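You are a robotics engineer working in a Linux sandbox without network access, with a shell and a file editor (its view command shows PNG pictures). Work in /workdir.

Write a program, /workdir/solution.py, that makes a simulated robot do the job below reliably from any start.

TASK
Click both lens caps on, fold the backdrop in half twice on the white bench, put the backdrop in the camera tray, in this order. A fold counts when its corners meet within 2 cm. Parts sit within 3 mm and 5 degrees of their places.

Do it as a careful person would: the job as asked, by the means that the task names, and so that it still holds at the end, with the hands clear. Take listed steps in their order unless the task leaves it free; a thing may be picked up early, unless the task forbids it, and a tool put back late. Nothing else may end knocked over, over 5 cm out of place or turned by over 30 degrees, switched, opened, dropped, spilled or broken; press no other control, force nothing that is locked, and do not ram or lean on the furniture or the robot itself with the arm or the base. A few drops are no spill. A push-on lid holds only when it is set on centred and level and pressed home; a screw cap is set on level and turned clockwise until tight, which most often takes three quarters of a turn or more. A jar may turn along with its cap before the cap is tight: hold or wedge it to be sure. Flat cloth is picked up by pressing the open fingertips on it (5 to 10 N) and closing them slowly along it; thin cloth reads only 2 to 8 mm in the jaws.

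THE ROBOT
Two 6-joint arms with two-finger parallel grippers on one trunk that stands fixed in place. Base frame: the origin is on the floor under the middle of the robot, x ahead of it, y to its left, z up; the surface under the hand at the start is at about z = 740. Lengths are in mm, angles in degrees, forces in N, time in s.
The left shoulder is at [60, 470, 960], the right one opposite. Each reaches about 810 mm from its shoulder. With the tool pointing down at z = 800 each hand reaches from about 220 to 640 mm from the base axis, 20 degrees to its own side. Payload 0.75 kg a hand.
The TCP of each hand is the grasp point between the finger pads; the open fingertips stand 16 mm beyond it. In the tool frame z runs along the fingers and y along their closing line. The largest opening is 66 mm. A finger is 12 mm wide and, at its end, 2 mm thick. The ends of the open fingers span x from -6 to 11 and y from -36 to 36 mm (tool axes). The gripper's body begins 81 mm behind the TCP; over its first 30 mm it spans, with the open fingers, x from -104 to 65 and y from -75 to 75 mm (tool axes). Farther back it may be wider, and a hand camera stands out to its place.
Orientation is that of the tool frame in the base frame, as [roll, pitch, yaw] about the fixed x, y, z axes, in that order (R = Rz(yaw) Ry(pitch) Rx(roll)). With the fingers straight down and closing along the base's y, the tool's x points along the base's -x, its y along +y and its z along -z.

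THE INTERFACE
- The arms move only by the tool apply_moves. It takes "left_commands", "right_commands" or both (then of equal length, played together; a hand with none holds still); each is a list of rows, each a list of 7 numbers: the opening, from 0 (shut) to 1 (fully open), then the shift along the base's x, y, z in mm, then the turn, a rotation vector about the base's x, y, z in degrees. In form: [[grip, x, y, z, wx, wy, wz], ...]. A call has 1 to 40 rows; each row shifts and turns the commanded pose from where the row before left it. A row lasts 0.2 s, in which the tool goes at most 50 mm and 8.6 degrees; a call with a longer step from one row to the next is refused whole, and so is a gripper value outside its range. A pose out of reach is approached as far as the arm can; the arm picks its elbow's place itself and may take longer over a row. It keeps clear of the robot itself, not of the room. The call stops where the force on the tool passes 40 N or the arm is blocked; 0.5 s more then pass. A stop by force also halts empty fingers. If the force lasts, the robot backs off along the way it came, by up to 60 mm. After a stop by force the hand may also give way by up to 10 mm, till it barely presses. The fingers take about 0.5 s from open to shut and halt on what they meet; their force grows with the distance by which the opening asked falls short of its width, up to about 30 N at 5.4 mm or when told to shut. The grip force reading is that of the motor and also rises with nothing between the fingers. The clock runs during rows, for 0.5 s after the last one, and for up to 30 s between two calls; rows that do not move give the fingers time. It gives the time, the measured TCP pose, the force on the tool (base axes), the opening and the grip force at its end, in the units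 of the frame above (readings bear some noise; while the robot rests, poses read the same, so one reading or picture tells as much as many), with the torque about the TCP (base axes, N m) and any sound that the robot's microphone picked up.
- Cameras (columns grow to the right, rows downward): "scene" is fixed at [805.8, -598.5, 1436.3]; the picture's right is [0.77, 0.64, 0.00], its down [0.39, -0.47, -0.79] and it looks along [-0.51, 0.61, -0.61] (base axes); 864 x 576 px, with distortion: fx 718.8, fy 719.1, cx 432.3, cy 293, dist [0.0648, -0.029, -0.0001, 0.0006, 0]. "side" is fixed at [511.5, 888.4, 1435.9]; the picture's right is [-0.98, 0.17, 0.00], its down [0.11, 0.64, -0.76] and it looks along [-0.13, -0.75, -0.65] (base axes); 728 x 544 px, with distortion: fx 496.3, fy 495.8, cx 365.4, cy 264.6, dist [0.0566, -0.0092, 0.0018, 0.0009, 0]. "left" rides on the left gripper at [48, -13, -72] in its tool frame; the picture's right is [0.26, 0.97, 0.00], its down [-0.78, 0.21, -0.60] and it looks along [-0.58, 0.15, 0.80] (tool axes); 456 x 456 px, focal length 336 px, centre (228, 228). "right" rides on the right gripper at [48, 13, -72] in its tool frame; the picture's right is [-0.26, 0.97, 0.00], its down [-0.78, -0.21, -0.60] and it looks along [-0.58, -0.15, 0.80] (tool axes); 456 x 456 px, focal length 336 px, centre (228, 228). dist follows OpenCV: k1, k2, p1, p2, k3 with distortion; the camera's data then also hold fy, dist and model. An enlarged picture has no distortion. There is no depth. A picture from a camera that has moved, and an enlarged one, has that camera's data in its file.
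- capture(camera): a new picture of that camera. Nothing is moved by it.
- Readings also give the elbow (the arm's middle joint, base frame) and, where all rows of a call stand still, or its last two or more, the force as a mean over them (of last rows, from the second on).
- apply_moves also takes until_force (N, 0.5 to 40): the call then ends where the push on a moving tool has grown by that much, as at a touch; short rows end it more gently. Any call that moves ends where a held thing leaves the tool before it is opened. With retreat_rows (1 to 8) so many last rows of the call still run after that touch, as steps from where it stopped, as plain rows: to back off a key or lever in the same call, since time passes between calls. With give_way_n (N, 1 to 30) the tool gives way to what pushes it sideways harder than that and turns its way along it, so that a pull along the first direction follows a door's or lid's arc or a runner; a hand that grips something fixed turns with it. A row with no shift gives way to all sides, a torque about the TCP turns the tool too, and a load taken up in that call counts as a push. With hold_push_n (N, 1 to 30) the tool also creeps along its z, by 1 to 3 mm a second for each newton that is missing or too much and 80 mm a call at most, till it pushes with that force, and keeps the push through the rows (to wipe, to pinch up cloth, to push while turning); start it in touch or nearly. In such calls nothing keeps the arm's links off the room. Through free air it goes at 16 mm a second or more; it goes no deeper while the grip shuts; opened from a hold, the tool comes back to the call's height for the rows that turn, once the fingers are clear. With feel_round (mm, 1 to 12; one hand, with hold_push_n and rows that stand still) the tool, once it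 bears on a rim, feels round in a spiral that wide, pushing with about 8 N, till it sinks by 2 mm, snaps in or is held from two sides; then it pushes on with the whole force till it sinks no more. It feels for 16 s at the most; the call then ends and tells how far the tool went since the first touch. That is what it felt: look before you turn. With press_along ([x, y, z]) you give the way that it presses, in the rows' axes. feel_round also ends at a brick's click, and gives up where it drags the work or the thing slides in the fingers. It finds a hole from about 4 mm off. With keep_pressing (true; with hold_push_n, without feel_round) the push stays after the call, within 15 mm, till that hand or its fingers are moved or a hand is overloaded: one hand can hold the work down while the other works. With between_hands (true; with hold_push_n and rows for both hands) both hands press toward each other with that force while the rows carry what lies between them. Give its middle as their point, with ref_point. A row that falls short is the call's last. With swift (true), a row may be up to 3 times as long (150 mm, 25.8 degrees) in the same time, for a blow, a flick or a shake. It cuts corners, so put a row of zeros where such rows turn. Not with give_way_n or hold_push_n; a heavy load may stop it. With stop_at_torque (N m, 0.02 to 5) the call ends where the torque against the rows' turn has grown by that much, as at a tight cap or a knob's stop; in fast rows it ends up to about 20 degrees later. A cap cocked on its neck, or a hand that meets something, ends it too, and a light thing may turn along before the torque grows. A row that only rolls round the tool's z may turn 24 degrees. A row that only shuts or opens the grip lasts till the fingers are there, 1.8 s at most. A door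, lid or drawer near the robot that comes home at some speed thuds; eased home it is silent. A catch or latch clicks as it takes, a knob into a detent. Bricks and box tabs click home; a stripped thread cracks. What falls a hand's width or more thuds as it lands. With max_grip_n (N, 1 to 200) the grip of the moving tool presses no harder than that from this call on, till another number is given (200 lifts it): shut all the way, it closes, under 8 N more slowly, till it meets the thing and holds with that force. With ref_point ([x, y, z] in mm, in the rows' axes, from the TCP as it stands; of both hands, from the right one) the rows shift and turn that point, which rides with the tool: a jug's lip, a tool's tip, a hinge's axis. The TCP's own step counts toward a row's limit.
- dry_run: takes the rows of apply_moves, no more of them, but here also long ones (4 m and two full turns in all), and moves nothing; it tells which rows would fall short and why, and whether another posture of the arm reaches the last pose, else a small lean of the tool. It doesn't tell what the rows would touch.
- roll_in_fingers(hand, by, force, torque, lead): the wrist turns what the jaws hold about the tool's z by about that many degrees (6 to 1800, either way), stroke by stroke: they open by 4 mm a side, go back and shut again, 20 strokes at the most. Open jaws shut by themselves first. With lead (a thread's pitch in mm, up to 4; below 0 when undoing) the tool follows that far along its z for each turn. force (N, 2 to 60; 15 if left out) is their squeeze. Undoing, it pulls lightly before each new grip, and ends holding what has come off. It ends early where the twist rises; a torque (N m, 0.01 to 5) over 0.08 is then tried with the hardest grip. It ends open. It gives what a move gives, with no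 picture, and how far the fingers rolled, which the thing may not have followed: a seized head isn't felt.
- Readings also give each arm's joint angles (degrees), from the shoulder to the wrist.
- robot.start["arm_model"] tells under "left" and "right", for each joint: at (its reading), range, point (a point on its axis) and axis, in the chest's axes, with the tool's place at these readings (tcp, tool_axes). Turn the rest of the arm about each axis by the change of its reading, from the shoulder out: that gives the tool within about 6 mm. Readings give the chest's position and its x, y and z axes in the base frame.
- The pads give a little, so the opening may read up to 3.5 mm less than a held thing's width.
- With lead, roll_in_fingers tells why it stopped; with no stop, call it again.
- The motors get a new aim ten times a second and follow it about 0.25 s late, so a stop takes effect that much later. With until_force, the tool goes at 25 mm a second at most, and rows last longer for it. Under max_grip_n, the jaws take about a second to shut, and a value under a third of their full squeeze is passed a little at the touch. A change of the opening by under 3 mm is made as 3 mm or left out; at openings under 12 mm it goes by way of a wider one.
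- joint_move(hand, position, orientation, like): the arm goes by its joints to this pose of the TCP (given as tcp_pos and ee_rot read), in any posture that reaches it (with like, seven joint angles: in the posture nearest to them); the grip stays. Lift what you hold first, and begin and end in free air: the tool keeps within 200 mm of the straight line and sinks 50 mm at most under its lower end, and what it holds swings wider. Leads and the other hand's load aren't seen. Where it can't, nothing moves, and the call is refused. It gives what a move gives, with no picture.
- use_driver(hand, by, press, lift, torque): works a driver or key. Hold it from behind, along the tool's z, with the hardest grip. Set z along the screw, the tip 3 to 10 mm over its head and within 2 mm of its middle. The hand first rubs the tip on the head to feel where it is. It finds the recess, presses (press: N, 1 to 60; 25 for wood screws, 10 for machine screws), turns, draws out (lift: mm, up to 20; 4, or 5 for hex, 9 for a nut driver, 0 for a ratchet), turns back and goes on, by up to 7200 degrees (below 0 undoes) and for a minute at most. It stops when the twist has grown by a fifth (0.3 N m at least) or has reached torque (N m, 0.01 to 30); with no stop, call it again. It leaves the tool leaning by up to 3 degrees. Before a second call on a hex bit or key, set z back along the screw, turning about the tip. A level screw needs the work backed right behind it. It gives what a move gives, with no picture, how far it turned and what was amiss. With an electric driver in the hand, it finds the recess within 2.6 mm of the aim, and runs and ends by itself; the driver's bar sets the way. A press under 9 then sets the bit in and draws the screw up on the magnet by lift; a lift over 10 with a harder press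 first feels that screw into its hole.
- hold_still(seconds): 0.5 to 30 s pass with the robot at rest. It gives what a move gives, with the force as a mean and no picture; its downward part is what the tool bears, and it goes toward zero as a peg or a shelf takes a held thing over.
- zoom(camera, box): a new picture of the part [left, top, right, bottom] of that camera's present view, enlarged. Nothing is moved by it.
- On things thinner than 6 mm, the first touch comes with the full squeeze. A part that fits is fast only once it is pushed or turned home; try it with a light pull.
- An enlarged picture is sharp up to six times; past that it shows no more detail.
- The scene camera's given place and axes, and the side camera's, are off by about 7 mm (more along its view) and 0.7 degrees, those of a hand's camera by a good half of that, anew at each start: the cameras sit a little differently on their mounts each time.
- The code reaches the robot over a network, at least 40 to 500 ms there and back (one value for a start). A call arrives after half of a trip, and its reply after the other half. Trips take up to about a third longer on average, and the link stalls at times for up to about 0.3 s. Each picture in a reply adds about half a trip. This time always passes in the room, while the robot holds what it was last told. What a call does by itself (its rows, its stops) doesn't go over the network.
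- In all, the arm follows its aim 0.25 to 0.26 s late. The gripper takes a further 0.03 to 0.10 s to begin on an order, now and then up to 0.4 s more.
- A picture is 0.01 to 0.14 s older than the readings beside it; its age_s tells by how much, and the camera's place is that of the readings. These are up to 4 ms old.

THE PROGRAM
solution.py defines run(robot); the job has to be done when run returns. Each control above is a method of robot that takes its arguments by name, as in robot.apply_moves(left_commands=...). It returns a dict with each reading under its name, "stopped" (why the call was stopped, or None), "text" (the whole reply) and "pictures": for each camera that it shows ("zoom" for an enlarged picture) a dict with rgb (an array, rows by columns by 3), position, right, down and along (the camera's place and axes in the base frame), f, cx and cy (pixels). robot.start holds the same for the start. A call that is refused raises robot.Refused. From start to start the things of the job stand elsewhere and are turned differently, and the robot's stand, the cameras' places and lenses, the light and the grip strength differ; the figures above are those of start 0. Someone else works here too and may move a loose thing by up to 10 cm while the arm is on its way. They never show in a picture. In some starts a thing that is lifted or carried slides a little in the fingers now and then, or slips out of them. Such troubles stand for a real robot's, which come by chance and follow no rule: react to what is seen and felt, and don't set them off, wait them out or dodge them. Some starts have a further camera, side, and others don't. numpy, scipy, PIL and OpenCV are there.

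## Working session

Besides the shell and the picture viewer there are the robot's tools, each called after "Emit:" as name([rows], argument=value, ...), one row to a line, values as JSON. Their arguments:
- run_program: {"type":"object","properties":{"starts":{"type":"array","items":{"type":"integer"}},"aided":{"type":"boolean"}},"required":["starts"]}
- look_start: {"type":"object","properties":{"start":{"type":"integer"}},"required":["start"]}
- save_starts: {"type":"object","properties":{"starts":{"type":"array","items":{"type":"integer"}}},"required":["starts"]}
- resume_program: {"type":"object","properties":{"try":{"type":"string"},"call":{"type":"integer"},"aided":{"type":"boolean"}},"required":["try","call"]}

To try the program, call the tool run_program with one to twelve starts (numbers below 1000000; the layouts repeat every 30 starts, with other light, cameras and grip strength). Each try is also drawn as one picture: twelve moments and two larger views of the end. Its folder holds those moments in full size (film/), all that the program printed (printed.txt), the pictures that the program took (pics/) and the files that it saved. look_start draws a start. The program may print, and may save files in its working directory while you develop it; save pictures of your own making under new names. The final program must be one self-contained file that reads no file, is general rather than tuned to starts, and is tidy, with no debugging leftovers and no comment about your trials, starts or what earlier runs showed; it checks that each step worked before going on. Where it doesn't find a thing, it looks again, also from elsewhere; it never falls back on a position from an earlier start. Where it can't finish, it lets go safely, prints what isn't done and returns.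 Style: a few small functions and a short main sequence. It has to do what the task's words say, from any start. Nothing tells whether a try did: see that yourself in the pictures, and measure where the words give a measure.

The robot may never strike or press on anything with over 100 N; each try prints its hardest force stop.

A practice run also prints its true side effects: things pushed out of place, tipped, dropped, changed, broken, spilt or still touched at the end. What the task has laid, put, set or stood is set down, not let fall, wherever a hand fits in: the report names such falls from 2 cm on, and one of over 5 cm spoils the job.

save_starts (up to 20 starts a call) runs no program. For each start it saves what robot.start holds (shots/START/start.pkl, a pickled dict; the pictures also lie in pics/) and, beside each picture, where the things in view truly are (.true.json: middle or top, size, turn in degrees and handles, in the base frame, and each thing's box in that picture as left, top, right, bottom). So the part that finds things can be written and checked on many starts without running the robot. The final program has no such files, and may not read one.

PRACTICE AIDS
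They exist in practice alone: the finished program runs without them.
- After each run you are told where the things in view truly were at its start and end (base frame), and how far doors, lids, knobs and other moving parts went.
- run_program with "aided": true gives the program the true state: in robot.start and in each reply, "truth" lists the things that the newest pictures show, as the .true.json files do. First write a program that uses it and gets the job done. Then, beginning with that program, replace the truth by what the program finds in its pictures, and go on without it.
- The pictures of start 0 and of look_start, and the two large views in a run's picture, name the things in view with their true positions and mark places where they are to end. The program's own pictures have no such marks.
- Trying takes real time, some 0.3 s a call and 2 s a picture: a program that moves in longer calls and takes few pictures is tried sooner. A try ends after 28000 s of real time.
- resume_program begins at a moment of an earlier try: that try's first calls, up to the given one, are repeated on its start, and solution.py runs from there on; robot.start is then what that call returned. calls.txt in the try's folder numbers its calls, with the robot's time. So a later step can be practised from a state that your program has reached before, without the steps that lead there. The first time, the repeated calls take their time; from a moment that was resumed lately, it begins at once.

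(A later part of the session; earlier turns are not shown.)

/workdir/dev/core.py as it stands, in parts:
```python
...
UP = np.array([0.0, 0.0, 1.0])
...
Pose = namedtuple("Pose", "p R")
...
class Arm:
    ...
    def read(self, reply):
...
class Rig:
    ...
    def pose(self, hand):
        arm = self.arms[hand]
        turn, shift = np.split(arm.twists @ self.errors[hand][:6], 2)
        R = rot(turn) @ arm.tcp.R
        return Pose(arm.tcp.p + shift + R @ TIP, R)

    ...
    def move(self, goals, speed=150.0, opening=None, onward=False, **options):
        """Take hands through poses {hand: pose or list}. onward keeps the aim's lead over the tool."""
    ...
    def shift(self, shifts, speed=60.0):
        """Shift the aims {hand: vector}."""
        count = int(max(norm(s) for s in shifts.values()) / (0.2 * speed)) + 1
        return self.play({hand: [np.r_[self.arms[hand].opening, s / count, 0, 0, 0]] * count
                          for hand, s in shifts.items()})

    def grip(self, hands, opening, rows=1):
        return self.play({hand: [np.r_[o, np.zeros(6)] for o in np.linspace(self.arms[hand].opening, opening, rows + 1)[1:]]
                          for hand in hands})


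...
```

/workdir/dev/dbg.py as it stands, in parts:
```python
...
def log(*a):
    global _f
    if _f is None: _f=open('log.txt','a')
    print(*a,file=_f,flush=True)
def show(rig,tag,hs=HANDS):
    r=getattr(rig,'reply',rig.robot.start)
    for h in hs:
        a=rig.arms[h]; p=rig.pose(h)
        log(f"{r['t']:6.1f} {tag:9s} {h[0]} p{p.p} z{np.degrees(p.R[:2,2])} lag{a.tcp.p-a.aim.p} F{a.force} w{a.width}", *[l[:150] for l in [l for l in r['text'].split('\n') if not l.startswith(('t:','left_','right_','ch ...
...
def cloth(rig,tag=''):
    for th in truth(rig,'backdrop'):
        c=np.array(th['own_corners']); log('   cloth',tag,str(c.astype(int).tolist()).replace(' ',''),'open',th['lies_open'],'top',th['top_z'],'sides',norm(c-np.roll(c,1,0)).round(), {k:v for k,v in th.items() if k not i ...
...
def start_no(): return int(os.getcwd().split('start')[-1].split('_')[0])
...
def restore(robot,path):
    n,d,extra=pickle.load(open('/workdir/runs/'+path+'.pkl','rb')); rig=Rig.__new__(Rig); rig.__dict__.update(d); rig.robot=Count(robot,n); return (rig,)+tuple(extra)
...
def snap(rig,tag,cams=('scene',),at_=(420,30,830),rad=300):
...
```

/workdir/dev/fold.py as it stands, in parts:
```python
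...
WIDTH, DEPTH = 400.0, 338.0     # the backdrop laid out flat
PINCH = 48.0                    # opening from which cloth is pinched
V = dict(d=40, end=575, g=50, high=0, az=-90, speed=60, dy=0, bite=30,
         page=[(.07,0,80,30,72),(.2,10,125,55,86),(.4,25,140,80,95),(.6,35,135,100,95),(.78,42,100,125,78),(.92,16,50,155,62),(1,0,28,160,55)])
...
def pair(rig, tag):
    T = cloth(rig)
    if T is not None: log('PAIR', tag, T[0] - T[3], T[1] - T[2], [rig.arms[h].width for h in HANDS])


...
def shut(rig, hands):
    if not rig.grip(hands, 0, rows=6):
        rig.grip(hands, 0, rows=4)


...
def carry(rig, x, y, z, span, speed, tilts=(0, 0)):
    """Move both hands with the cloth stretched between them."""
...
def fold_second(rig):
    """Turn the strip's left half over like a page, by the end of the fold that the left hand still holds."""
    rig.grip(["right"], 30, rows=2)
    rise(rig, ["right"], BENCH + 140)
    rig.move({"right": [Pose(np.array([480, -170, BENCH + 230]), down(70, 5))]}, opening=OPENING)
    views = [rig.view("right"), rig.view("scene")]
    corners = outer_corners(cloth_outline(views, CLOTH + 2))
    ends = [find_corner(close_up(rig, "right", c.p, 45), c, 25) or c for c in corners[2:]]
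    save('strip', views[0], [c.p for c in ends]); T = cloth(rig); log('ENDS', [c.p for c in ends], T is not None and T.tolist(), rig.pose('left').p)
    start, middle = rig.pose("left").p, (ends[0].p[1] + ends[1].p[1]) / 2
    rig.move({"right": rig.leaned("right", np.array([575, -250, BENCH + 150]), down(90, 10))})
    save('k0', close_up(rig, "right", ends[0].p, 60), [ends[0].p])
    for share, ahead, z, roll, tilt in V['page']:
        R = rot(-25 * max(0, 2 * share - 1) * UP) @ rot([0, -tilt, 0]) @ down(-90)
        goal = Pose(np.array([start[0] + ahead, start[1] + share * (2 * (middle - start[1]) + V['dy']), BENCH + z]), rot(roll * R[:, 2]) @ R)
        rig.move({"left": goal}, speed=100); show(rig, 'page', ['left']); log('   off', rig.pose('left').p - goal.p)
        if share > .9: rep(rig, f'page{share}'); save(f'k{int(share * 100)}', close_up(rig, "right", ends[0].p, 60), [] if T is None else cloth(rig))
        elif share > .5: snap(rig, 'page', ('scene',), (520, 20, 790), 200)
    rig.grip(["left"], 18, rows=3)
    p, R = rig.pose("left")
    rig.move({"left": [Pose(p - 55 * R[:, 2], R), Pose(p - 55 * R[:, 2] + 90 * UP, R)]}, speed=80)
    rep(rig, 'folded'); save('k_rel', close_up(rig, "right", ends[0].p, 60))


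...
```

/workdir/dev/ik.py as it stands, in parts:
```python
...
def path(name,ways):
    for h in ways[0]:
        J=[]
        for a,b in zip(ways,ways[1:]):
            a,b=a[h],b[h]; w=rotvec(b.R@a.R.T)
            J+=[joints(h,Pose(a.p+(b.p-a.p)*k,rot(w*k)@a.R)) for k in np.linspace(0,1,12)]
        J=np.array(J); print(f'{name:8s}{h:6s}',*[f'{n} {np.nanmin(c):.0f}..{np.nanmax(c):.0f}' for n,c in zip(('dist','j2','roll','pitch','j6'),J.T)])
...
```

View /tmp/a.png

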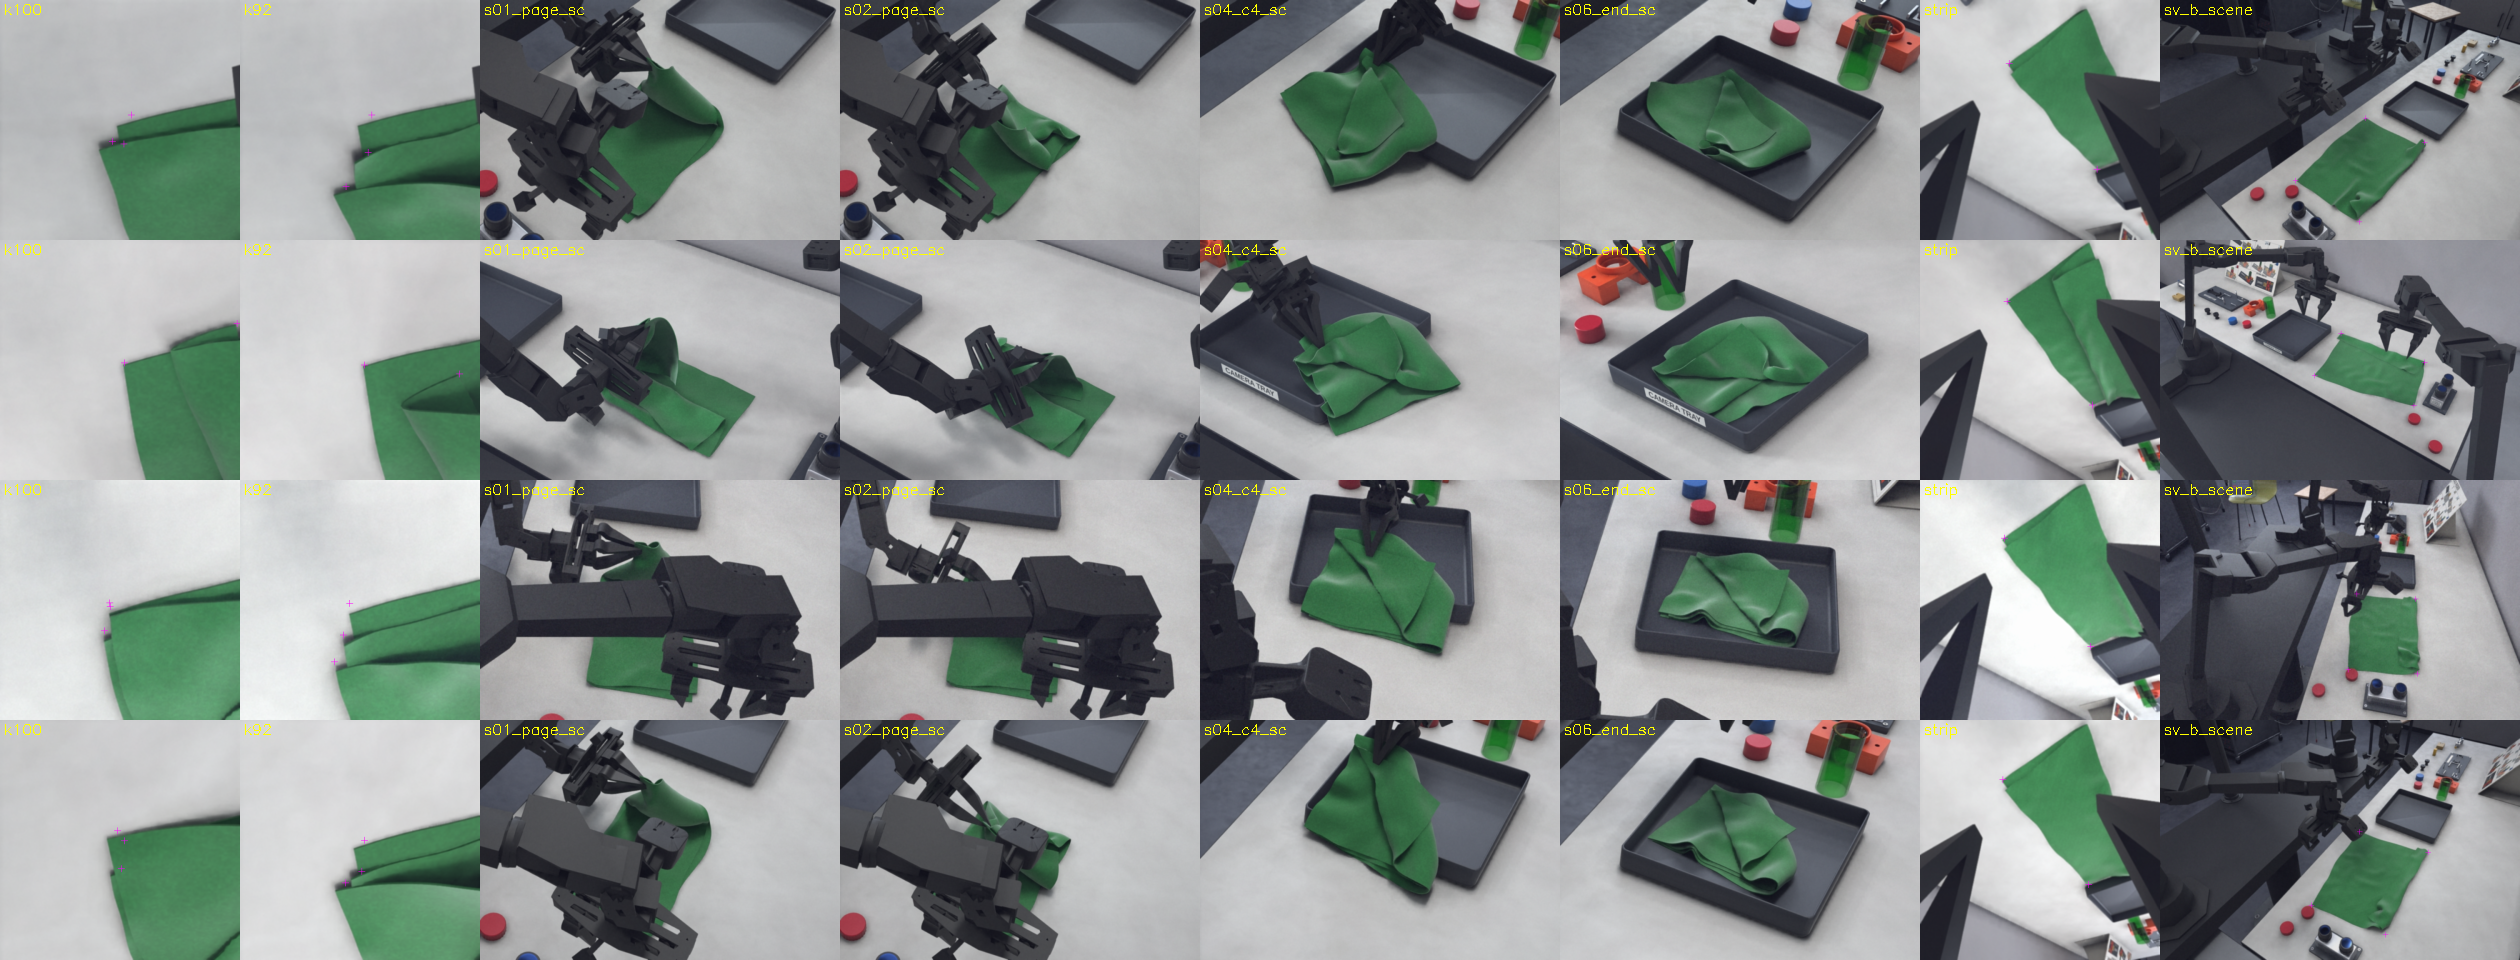

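```bash
cd /workdir
python3 - <<'E'
s=open('dev/fold.py').read()
s=s.replace('''    rig.grip(["right"], 30, rows=2)
''','''    carry(rig, V['x0'], 58, 22, WIDTH - 16, 60, (55, 30)); pair(rig, 'x0')
    rig.grip(["left"], 26, rows=2); rig.shift({"left": np.array([V['deep'], -5, 0])}, speed=40); show(rig, 'deep', ['left']); pair(rig, 'deep')
    snap(rig, 'deep', ('scene',), rig.pose('left').p, 120)
    shut(rig, ["left"]); show(rig, 'deep', ['left']); pair(rig, 'deep')
    rig.grip(["right"], 30, rows=2)
''')
s=s.replace("elif share > .5: snap(rig, 'page', ('scene',), (520, 20, 790), 200)","if share > .15: snap(rig, 'page', ('side',), (500, 40, 790), 200); T = cloth(rig); o = [start[0], middle, 740]; log('PG', (rig.pose('left').p - o).round(), (T[0] - o).round(), (T[3] - o).round())")
s=s.replace("rig.move({\"left\": [Pose(p - 55 * R[:, 2], R), Pose(p - 55 * R[:, 2] + 90 * UP, R)]}, speed=80)","back = p - (45 + V['deep']) * R[:, 2]\n    rig.move({\"left\": [Pose(back, R), Pose(back + 60 * UP, R)]}, speed=80)")
s=s.replace("V = dict(d=40,","V = dict(x0=410, deep=55, d=40,")
open('dev/fold.py','w').write(s)
E
for s in 2 7 10 13 17 20; do echo $s $(grep "CHECK lay1" runs/030_start$s/log.txt) $(ls shots/$s/pics | grep -c side); done
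cat > solution.py <<'E'
import sys; sys.path.insert(0,'/workdir/dev')
from dbg import *
from fold import *
END=[(.92,20,55,160,66),(1,0,26,170,58)]
VAR={7:dict(page=[(.07,0,70,30,72),(.2,10,110,55,86),(.4,25,125,80,95),(.6,35,120,105,95),(.8,42,95,135,82)]+END),
     13:dict(page=[(.05,0,55,40,68),(.15,0,80,80,80),(.35,10,90,125,88),(.55,25,90,150,88),(.8,40,85,165,82)]+END)}
def run(robot):
    V.update(VAR[start_no()]); log(V)
    rig,=restore(robot,f'030_start{start_no()}/lay1')
    fold_second(rig); snap(rig,'end',('side',),(500,-30,750),170)
E
```

```text
2 CHECK lay1 66 3
7 CHECK lay1 65 3
10 CHECK lay1 65 3
13 CHECK lay1 65 3
17 CHECK lay1 65 3
20 CHECK lay1 65 3
```

```bash
cd /workdir && cat solution.py && cat dev/fold.py && cat dev/dbg.py
```

```text
import sys; sys.path.insert(0,'/workdir/dev')
from dbg import *
from fold import *
END=[(.92,20,55,160,66),(1,0,26,170,58)]
VAR={7:dict(page=[(.07,0,70,30,72),(.2,10,110,55,86),(.4,25,125,80,95),(.6,35,120,105,95),(.8,42,95,135,82)]+END),
     13:dict(page=[(.05,0,55,40,68),(.15,0,80,80,80),(.35,10,90,125,88),(.55,25,90,150,88),(.8,40,85,165,82)]+END)}
def run(robot):
    V.update(VAR[start_no()]); log(V)
    rig,=restore(robot,f'030_start{start_no()}/lay1')
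    fold_second(rig); snap(rig,'end',('side',),(500,-30,750),170)
from caps import *
from dbg import log, show, save, snap, cloth, check

WIDTH, DEPTH = 400.0, 338.0     # the backdrop laid out flat
PINCH = 48.0                    # opening from which cloth is pinched
V = dict(x0=410, deep=55, d=40, end=575, g=50, high=0, az=-90, speed=60, dy=0, bite=30,
         page=[(.07,0,80,30,72),(.2,10,125,55,86),(.4,25,140,80,95),(.6,35,135,100,95),(.78,42,100,125,78),(.92,16,50,155,62),(1,0,28,160,55)])


def rep(rig, tag):
    T = cloth(rig)
    if T is None: return
    log('REP', tag, max(norm(a - b) for a in T for b in T).round(), T.mean(0).round(), (T - T.mean(0))[:, :2].round().astype(int).tolist())


def pair(rig, tag):
    T = cloth(rig)
    if T is not None: log('PAIR', tag, T[0] - T[3], T[1] - T[2], [rig.arms[h].width for h in HANDS])


def find_edge(view, guess, out, half=30):
    """The cloth's edge near a guess: its point level with the guess, and its outward direction."""
    along, covered = np.cross(UP, out), hidden(view)
    points = np.concatenate([view.onto(c[~covered[c[:, 1], c[:, 0]]], guess[2]) for c in contours(green(view))]
                            + [np.zeros((0, 3))]) - guess
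    points = points[(abs(points @ along) < half) & (abs(points @ out) < 30)]
    if len(points) < 15:
        return None
    slope, offset = np.polyfit(points @ along, points @ out, 1)
    return Corner(guess + offset * out, unit(out - slope * along))


def survey(rig, tag=''):
    """The cloth's outline, seen from above by both hands and by the scene camera."""
    rig.move({h: Pose(np.array([350, SIGN[h] * 170 + 20, BENCH + 250]), down(0, -10)) for h in HANDS}, 200, OPENING)
    views = [rig.view(camera) for camera in HANDS + ("scene",)]
    outline = cloth_outline(views)
    for v in views: save(f'sv_{tag}_{v.camera}', v, [c.p for c in outer_corners(outline)])
    log('survey', area(outline), [c.p for c in outer_corners(outline)]); cloth(rig)
    return outline


def holds_cloth(rig, hand):
    return rig.arms[hand].width > 1.0 and rig.arms[hand].opening == 0


def shut(rig, hands):
    if not rig.grip(hands, 0, rows=6):
        rig.grip(hands, 0, rows=4)


def touch(rig, goals, opening, depth):
    """Set the open fingertips down at the goals, softly, and lean on them by depth."""
    rig.move({h: Pose(g.p + 25 * UP, g.R) for h, g in goals.items()}, 80, opening)
    for height, speed in ((18, 30), (9, 30), (-depth, 18)):
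        rig.move({h: Pose(g.p + height * UP, g.R) for h, g in goals.items()}, speed, onward=True)


def pinch_edges(rig, edges, inset):
    """Pinch up the cloth just inside a point of its edge with each hand, closing along that edge."""
    edges = dict(edges)
    for attempt in range(3):
        grips = lambda: {h: Pose(e.p - (inset + 2 * attempt) * e.out, down(bearing(-e.out))) for h, e in edges.items()}
        rig.move({h: Pose(g.p + 70 * UP, g.R) for h, g in grips().items()}, opening=OPENING)
        for hand, edge in edges.items():
            seen = find_edge(rig.view(hand), *edge); log('  edge', hand, edge.p, seen and seen.p - edge.p)
            edges[hand] = Corner((seen or edge).p, edge.out)
        touch(rig, grips(), PINCH, 6 + 2 * attempt); show(rig, 'press', list(edges))
        shut(rig, list(edges)); show(rig, 'shut', list(edges))
        rise(rig, list(edges), BENCH + 40, speed=60); show(rig, 'lifted', list(edges))
        edges = {h: e for h, e in edges.items() if not holds_cloth(rig, h)}
        if not edges:
            return
        log('RETRY pinch')
    raise Trouble("the backdrop could not be pinched up")


def near_corners(rig, outline):
    """The cloth's two corners on the robot's side, each seen from close by the hand on its side."""
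    corners = dict(zip(HANDS, outer_corners(outline)))
    rig.move({h: Pose(c.p + 100 * UP + 35 * heading(bearing(c.out) - SIGN[h] * 135), down(bearing(c.out) + SIGN[h] * 135))
              for h, c in corners.items()}, opening=OPENING)
    views = {h: rig.view(h) for h in HANDS}
    found = {h: find_corner(views[h], c) or c for h, c in corners.items()}
    for h in HANDS: save(f'near{int(rig.reply["t"])}_{h}', views[h], [found[h].p]); log('  near', h, found[h].p, bearing(found[h].out), found[h] is corners[h])
    return found


def carry(rig, x, y, z, span, speed, tilts=(0, 0)):
    """Move both hands with the cloth stretched between them."""
    rig.move({h: rig.leaned(h, np.array([x, y + SIGN[h] * span / 2, BENCH + z]), rot([0, -tilt, 0]) @ down(-SIGN[h] * 90))
              for h, tilt in zip(HANDS, tilts)}, speed)
    if not all(holds_cloth(rig, h) for h in HANDS):
        show(rig, 'LOST')
        raise Trouble("the backdrop slipped out of a hand")


def spread_out(rig):
    """Lift the backdrop by its near end till it hangs smooth, and draw it out flat over the bench."""
    corners = near_corners(rig, survey(rig, 'a'))
    d = V['d']
    pinch_edges(rig, {h: Corner(c.p + d * heading(bearing(c.out) - SIGN[h] * 135), heading(bearing(c.out) - SIGN[h] * 45))
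                      for h, c in corners.items()}, 14)
    top, span = DEPTH - d + 20, WIDTH - 28
    for x, z, slack, speed in ((430, 220, 50, 150), (400, top + 10, 0, 100), (280, top, 0, 80), (295, top - 20, 0, 60),
                               (390, top - 90, 0, 120), (V['end'] - 60, 80, 0, 120), (V['end'], 32, 0, 60)):
        carry(rig, x, 25, z, span - slack, speed)
    rig.grip(HANDS, 50, rows=2)
    rise(rig, HANDS, BENCH + 150)


def fold_first(rig):
    """Lift the flat backdrop by its middle line, so that its halves hang together, and lay it down as a strip."""
    outline = survey(rig, 'b')
    corners = near_corners(rig, outline)
    left = unit(corners["left"].p - corners["right"].p)
    pinch_edges(rig, {h: Corner(c.p + DEPTH / 2 * np.cross(left, UP), SIGN[h] * left) for h, c in corners.items()}, 16)
    for x, z, speed, tilts in ((500, 190, 80, (0, 0)), (655, 175, 80, (40, 40)), (640, 155, 40, (45, 35)),
                               (570, 125, 80, (50, 30)), (470, 45, 80, (55, 30)), (445, 25, 80, (55, 30))):
        carry(rig, x, 58, z, WIDTH - 16, speed, tilts); pair(rig, f'lay{x}')


def fold_second(rig):
    """Turn the strip's left half over like a page, by the end of the fold that the left hand still holds."""
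    carry(rig, V['x0'], 58, 22, WIDTH - 16, 60, (55, 30)); pair(rig, 'x0')
    rig.grip(["left"], 26, rows=2); rig.shift({"left": np.array([V['deep'], -5, 0])}, speed=40); show(rig, 'deep', ['left']); pair(rig, 'deep')
    snap(rig, 'deep', ('scene',), rig.pose('left').p, 120)
    shut(rig, ["left"]); show(rig, 'deep', ['left']); pair(rig, 'deep')
    rig.grip(["right"], 30, rows=2)
    rise(rig, ["right"], BENCH + 140)
    rig.move({"right": [Pose(np.array([480, -170, BENCH + 230]), down(70, 5))]}, opening=OPENING)
    views = [rig.view("right"), rig.view("scene")]
    corners = outer_corners(cloth_outline(views, CLOTH + 2))
    ends = [find_corner(close_up(rig, "right", c.p, 45), c, 25) or c for c in corners[2:]]
    save('strip', views[0], [c.p for c in ends]); T = cloth(rig); log('ENDS', [c.p for c in ends], T is not None and T.tolist(), rig.pose('left').p)
    start, middle = rig.pose("left").p, (ends[0].p[1] + ends[1].p[1]) / 2
    rig.move({"right": rig.leaned("right", np.array([575, -250, BENCH + 150]), down(90, 10))})
    save('k0', close_up(rig, "right", ends[0].p, 60), [ends[0].p])
    for share, ahead, z, roll, tilt in V['page']:
        R = rot(-25 * max(0, 2 * share - 1) * UP) @ rot([0, -tilt, 0]) @ down(-90)
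        goal = Pose(np.array([start[0] + ahead, start[1] + share * (2 * (middle - start[1]) + V['dy']), BENCH + z]), rot(roll * R[:, 2]) @ R)
        rig.move({"left": goal}, speed=100); show(rig, 'page', ['left']); log('   off', rig.pose('left').p - goal.p)
        if share > .9: rep(rig, f'page{share}'); save(f'k{int(share * 100)}', close_up(rig, "right", ends[0].p, 60), [] if T is None else cloth(rig))
        if share > .15: snap(rig, 'page', ('side',), (500, 40, 790), 200); T = cloth(rig); o = [start[0], middle, 740]; log('PG', (rig.pose('left').p - o).round(), (T[0] - o).round(), (T[3] - o).round())
    rig.grip(["left"], 18, rows=3)
    p, R = rig.pose("left")
    back = p - (45 + V['deep']) * R[:, 2]
    rig.move({"left": [Pose(back, R), Pose(back + 60 * UP, R)]}, speed=80)
    rep(rig, 'folded'); save('k_rel', close_up(rig, "right", ends[0].p, 60))


def tilted(yaw, tilt):
    return rot(yaw * UP) @ rot([0, -tilt, 0]) @ down(-90)


def stow(rig):
    rig.flip_wrist("left", Pose(np.array([420, 80, BENCH + 160]), tilted(-5, 55)))
    rig.move({"right": Pose(np.array([460, -170, BENCH + 230]), down(50))})
    views = [rig.view(c) for c in HANDS + ("scene",)]
    corners = outer_corners(cloth_outline(views, BENCH + 6))
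    along = unit(corners[0].p - corners[1].p)
    guess = Corner(corners[1].p + V['g'] * along, np.cross(UP, along))
    edge = find_edge(views[1], *guess) or guess
    save('packet', views[1], [c.p for c in corners] + [edge.p]); log('packet', [c.p for c in corners], edge, bearing(-guess.out))
    rig.move({"right": Pose(np.array([330, -300, BENCH + 250]), down())})
    yaw, skew = bearing(-guess.out) - 10, -10
    R = tilted(yaw, 55)
    goal = Pose(at(edge.p - 25 * heading(yaw), BENCH) + 24 * R[:, 1] * np.sign(R[2, 1]), R)
    rig.move({"left": Pose(goal.p + 70 * UP, R)}, opening=44)
    touch(rig, {"left": goal}, 44, 2); show(rig, 'down', ['left'])
    rig.shift({"left": (33 + V['bite']) * heading(yaw)}, speed=30); show(rig, 'slid', ['left'])
    shut(rig, ["left"]); show(rig, 'shut', ['left']); rep(rig, 'shut')
    x, high, az = 365 + V['g'], V['high'], V['az'] + skew
    for k, (x, y, z, tilt, yaw) in enumerate([(440, 30, 40, 55, -30), (415, 130, 55 + high / 2, 55, -62), (x, 200, 65 + high, 50, az + 10), (x, 270, 68 + high, 45, az), (x, 340, 62 + high, 45, az),
                                              (x, 400, 50 + high * .6, 45, az), (x, 440, 40, 40, az), (x, 470, 28, 35, az)]):
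        rig.move({"left": Pose(np.array([x, y, BENCH + z]), tilted(yaw, tilt))}, V['speed']); show(rig, 'carry', ['left'])
        if k in (2, 4, 5, 7): rep(rig, f'c{k}')
        if k in (3, 4, 5): snap(rig, f'c{k}', ('scene',), (465, y - 70, 770), 170)
    rig.grip(["left"], 50, rows=3)
    p, R = rig.pose("left").p, tilted(az, 15)
    rig.move({"left": [Pose(p, R), Pose(p + 130 * UP, R)]}, 60, 60); rep(rig, 'end'); snap(rig, 'end', ('scene',), (465, 405, 750), 170)
import sys,time,pickle,os
from core import *
np.set_printoptions(precision=1,suppress=True,linewidth=220)
_f=None
def log(*a):
    global _f
    if _f is None: _f=open('log.txt','a')
    print(*a,file=_f,flush=True)
def show(rig,tag,hs=HANDS):
    r=getattr(rig,'reply',rig.robot.start)
    for h in hs:
        a=rig.arms[h]; p=rig.pose(h)
        log(f"{r['t']:6.1f} {tag:9s} {h[0]} p{p.p} z{np.degrees(p.R[:2,2])} lag{a.tcp.p-a.aim.p} F{a.force} w{a.width}", *[l[:150] for l in [l for l in r['text'].split('\n') if not l.startswith(('t:','left_','right_','chest','left joints','right joints','stops so'))]])
def truth(rig,name):
    r=getattr(rig,'reply',rig.robot.start)
    return [t for t in r.get('truth',[]) if t['name']==name]
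def cloth(rig,tag=''):
    for th in truth(rig,'backdrop'):
        c=np.array(th['own_corners']); log('   cloth',tag,str(c.astype(int).tolist()).replace(' ',''),'open',th['lies_open'],'top',th['top_z'],'sides',norm(c-np.roll(c,1,0)).round(), {k:v for k,v in th.items() if k not in('name','own_corners','corners','lies_open','top_z','box','centre')} or ''); return c
def img(v): return np.ascontiguousarray((np.clip(v.rgb,0,1.15)[...,::-1]*220).astype(np.uint8))
def save(name,v,pts=()):
    im=img(v)
    for p in pts: cv2.drawMarker(im,tuple(int(round(x)) for x in np.clip(p if len(p)==2 else v.project(p),-999,9999)),(255,0,255),0,12)
    cv2.imwrite(name+'.png',im)
class Count:
    def __init__(s,robot,n=0): s._r=robot; s.n=n; s.start=robot.start; s.Refused=robot.Refused
    def __getattr__(s,k):
        f=getattr(s._r,k)
        def g(**kw): s.n+=1; return f(**kw)
        return g
def start_no(): return int(os.getcwd().split('start')[-1].split('_')[0])
def check(name,rig,*extra):
    d={k:v for k,v in rig.__dict__.items() if k not in('robot','dbg')}
    pickle.dump((rig.robot.n,d,extra),open(name+'.pkl','wb')); log('CHECK',name,rig.robot.n)
def restore(robot,path):
    n,d,extra=pickle.load(open('/workdir/runs/'+path+'.pkl','rb')); rig=Rig.__new__(Rig); rig.__dict__.update(d); rig.robot=Count(robot,n); return (rig,)+tuple(extra)
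_n=[0]
def snap(rig,tag,cams=('scene',),at_=(420,30,830),rad=300):
    _n[0]+=1
    for c in cams:
        if c in HANDS: v=rig.view(c)
        else:
            if not hasattr(rig,'whole'): rig.whole={}
            if c not in rig.whole: rig.errors.setdefault(c,np.zeros(12)); rig.whole[c]=rig.view(c)
            v=rig.view(c,rig.box(rig.whole[c],np.array(at_,float),rad))
        save(f's{_n[0]:02d}_{tag}_{c[:2]}',v)
    cloth(rig,tag)
```

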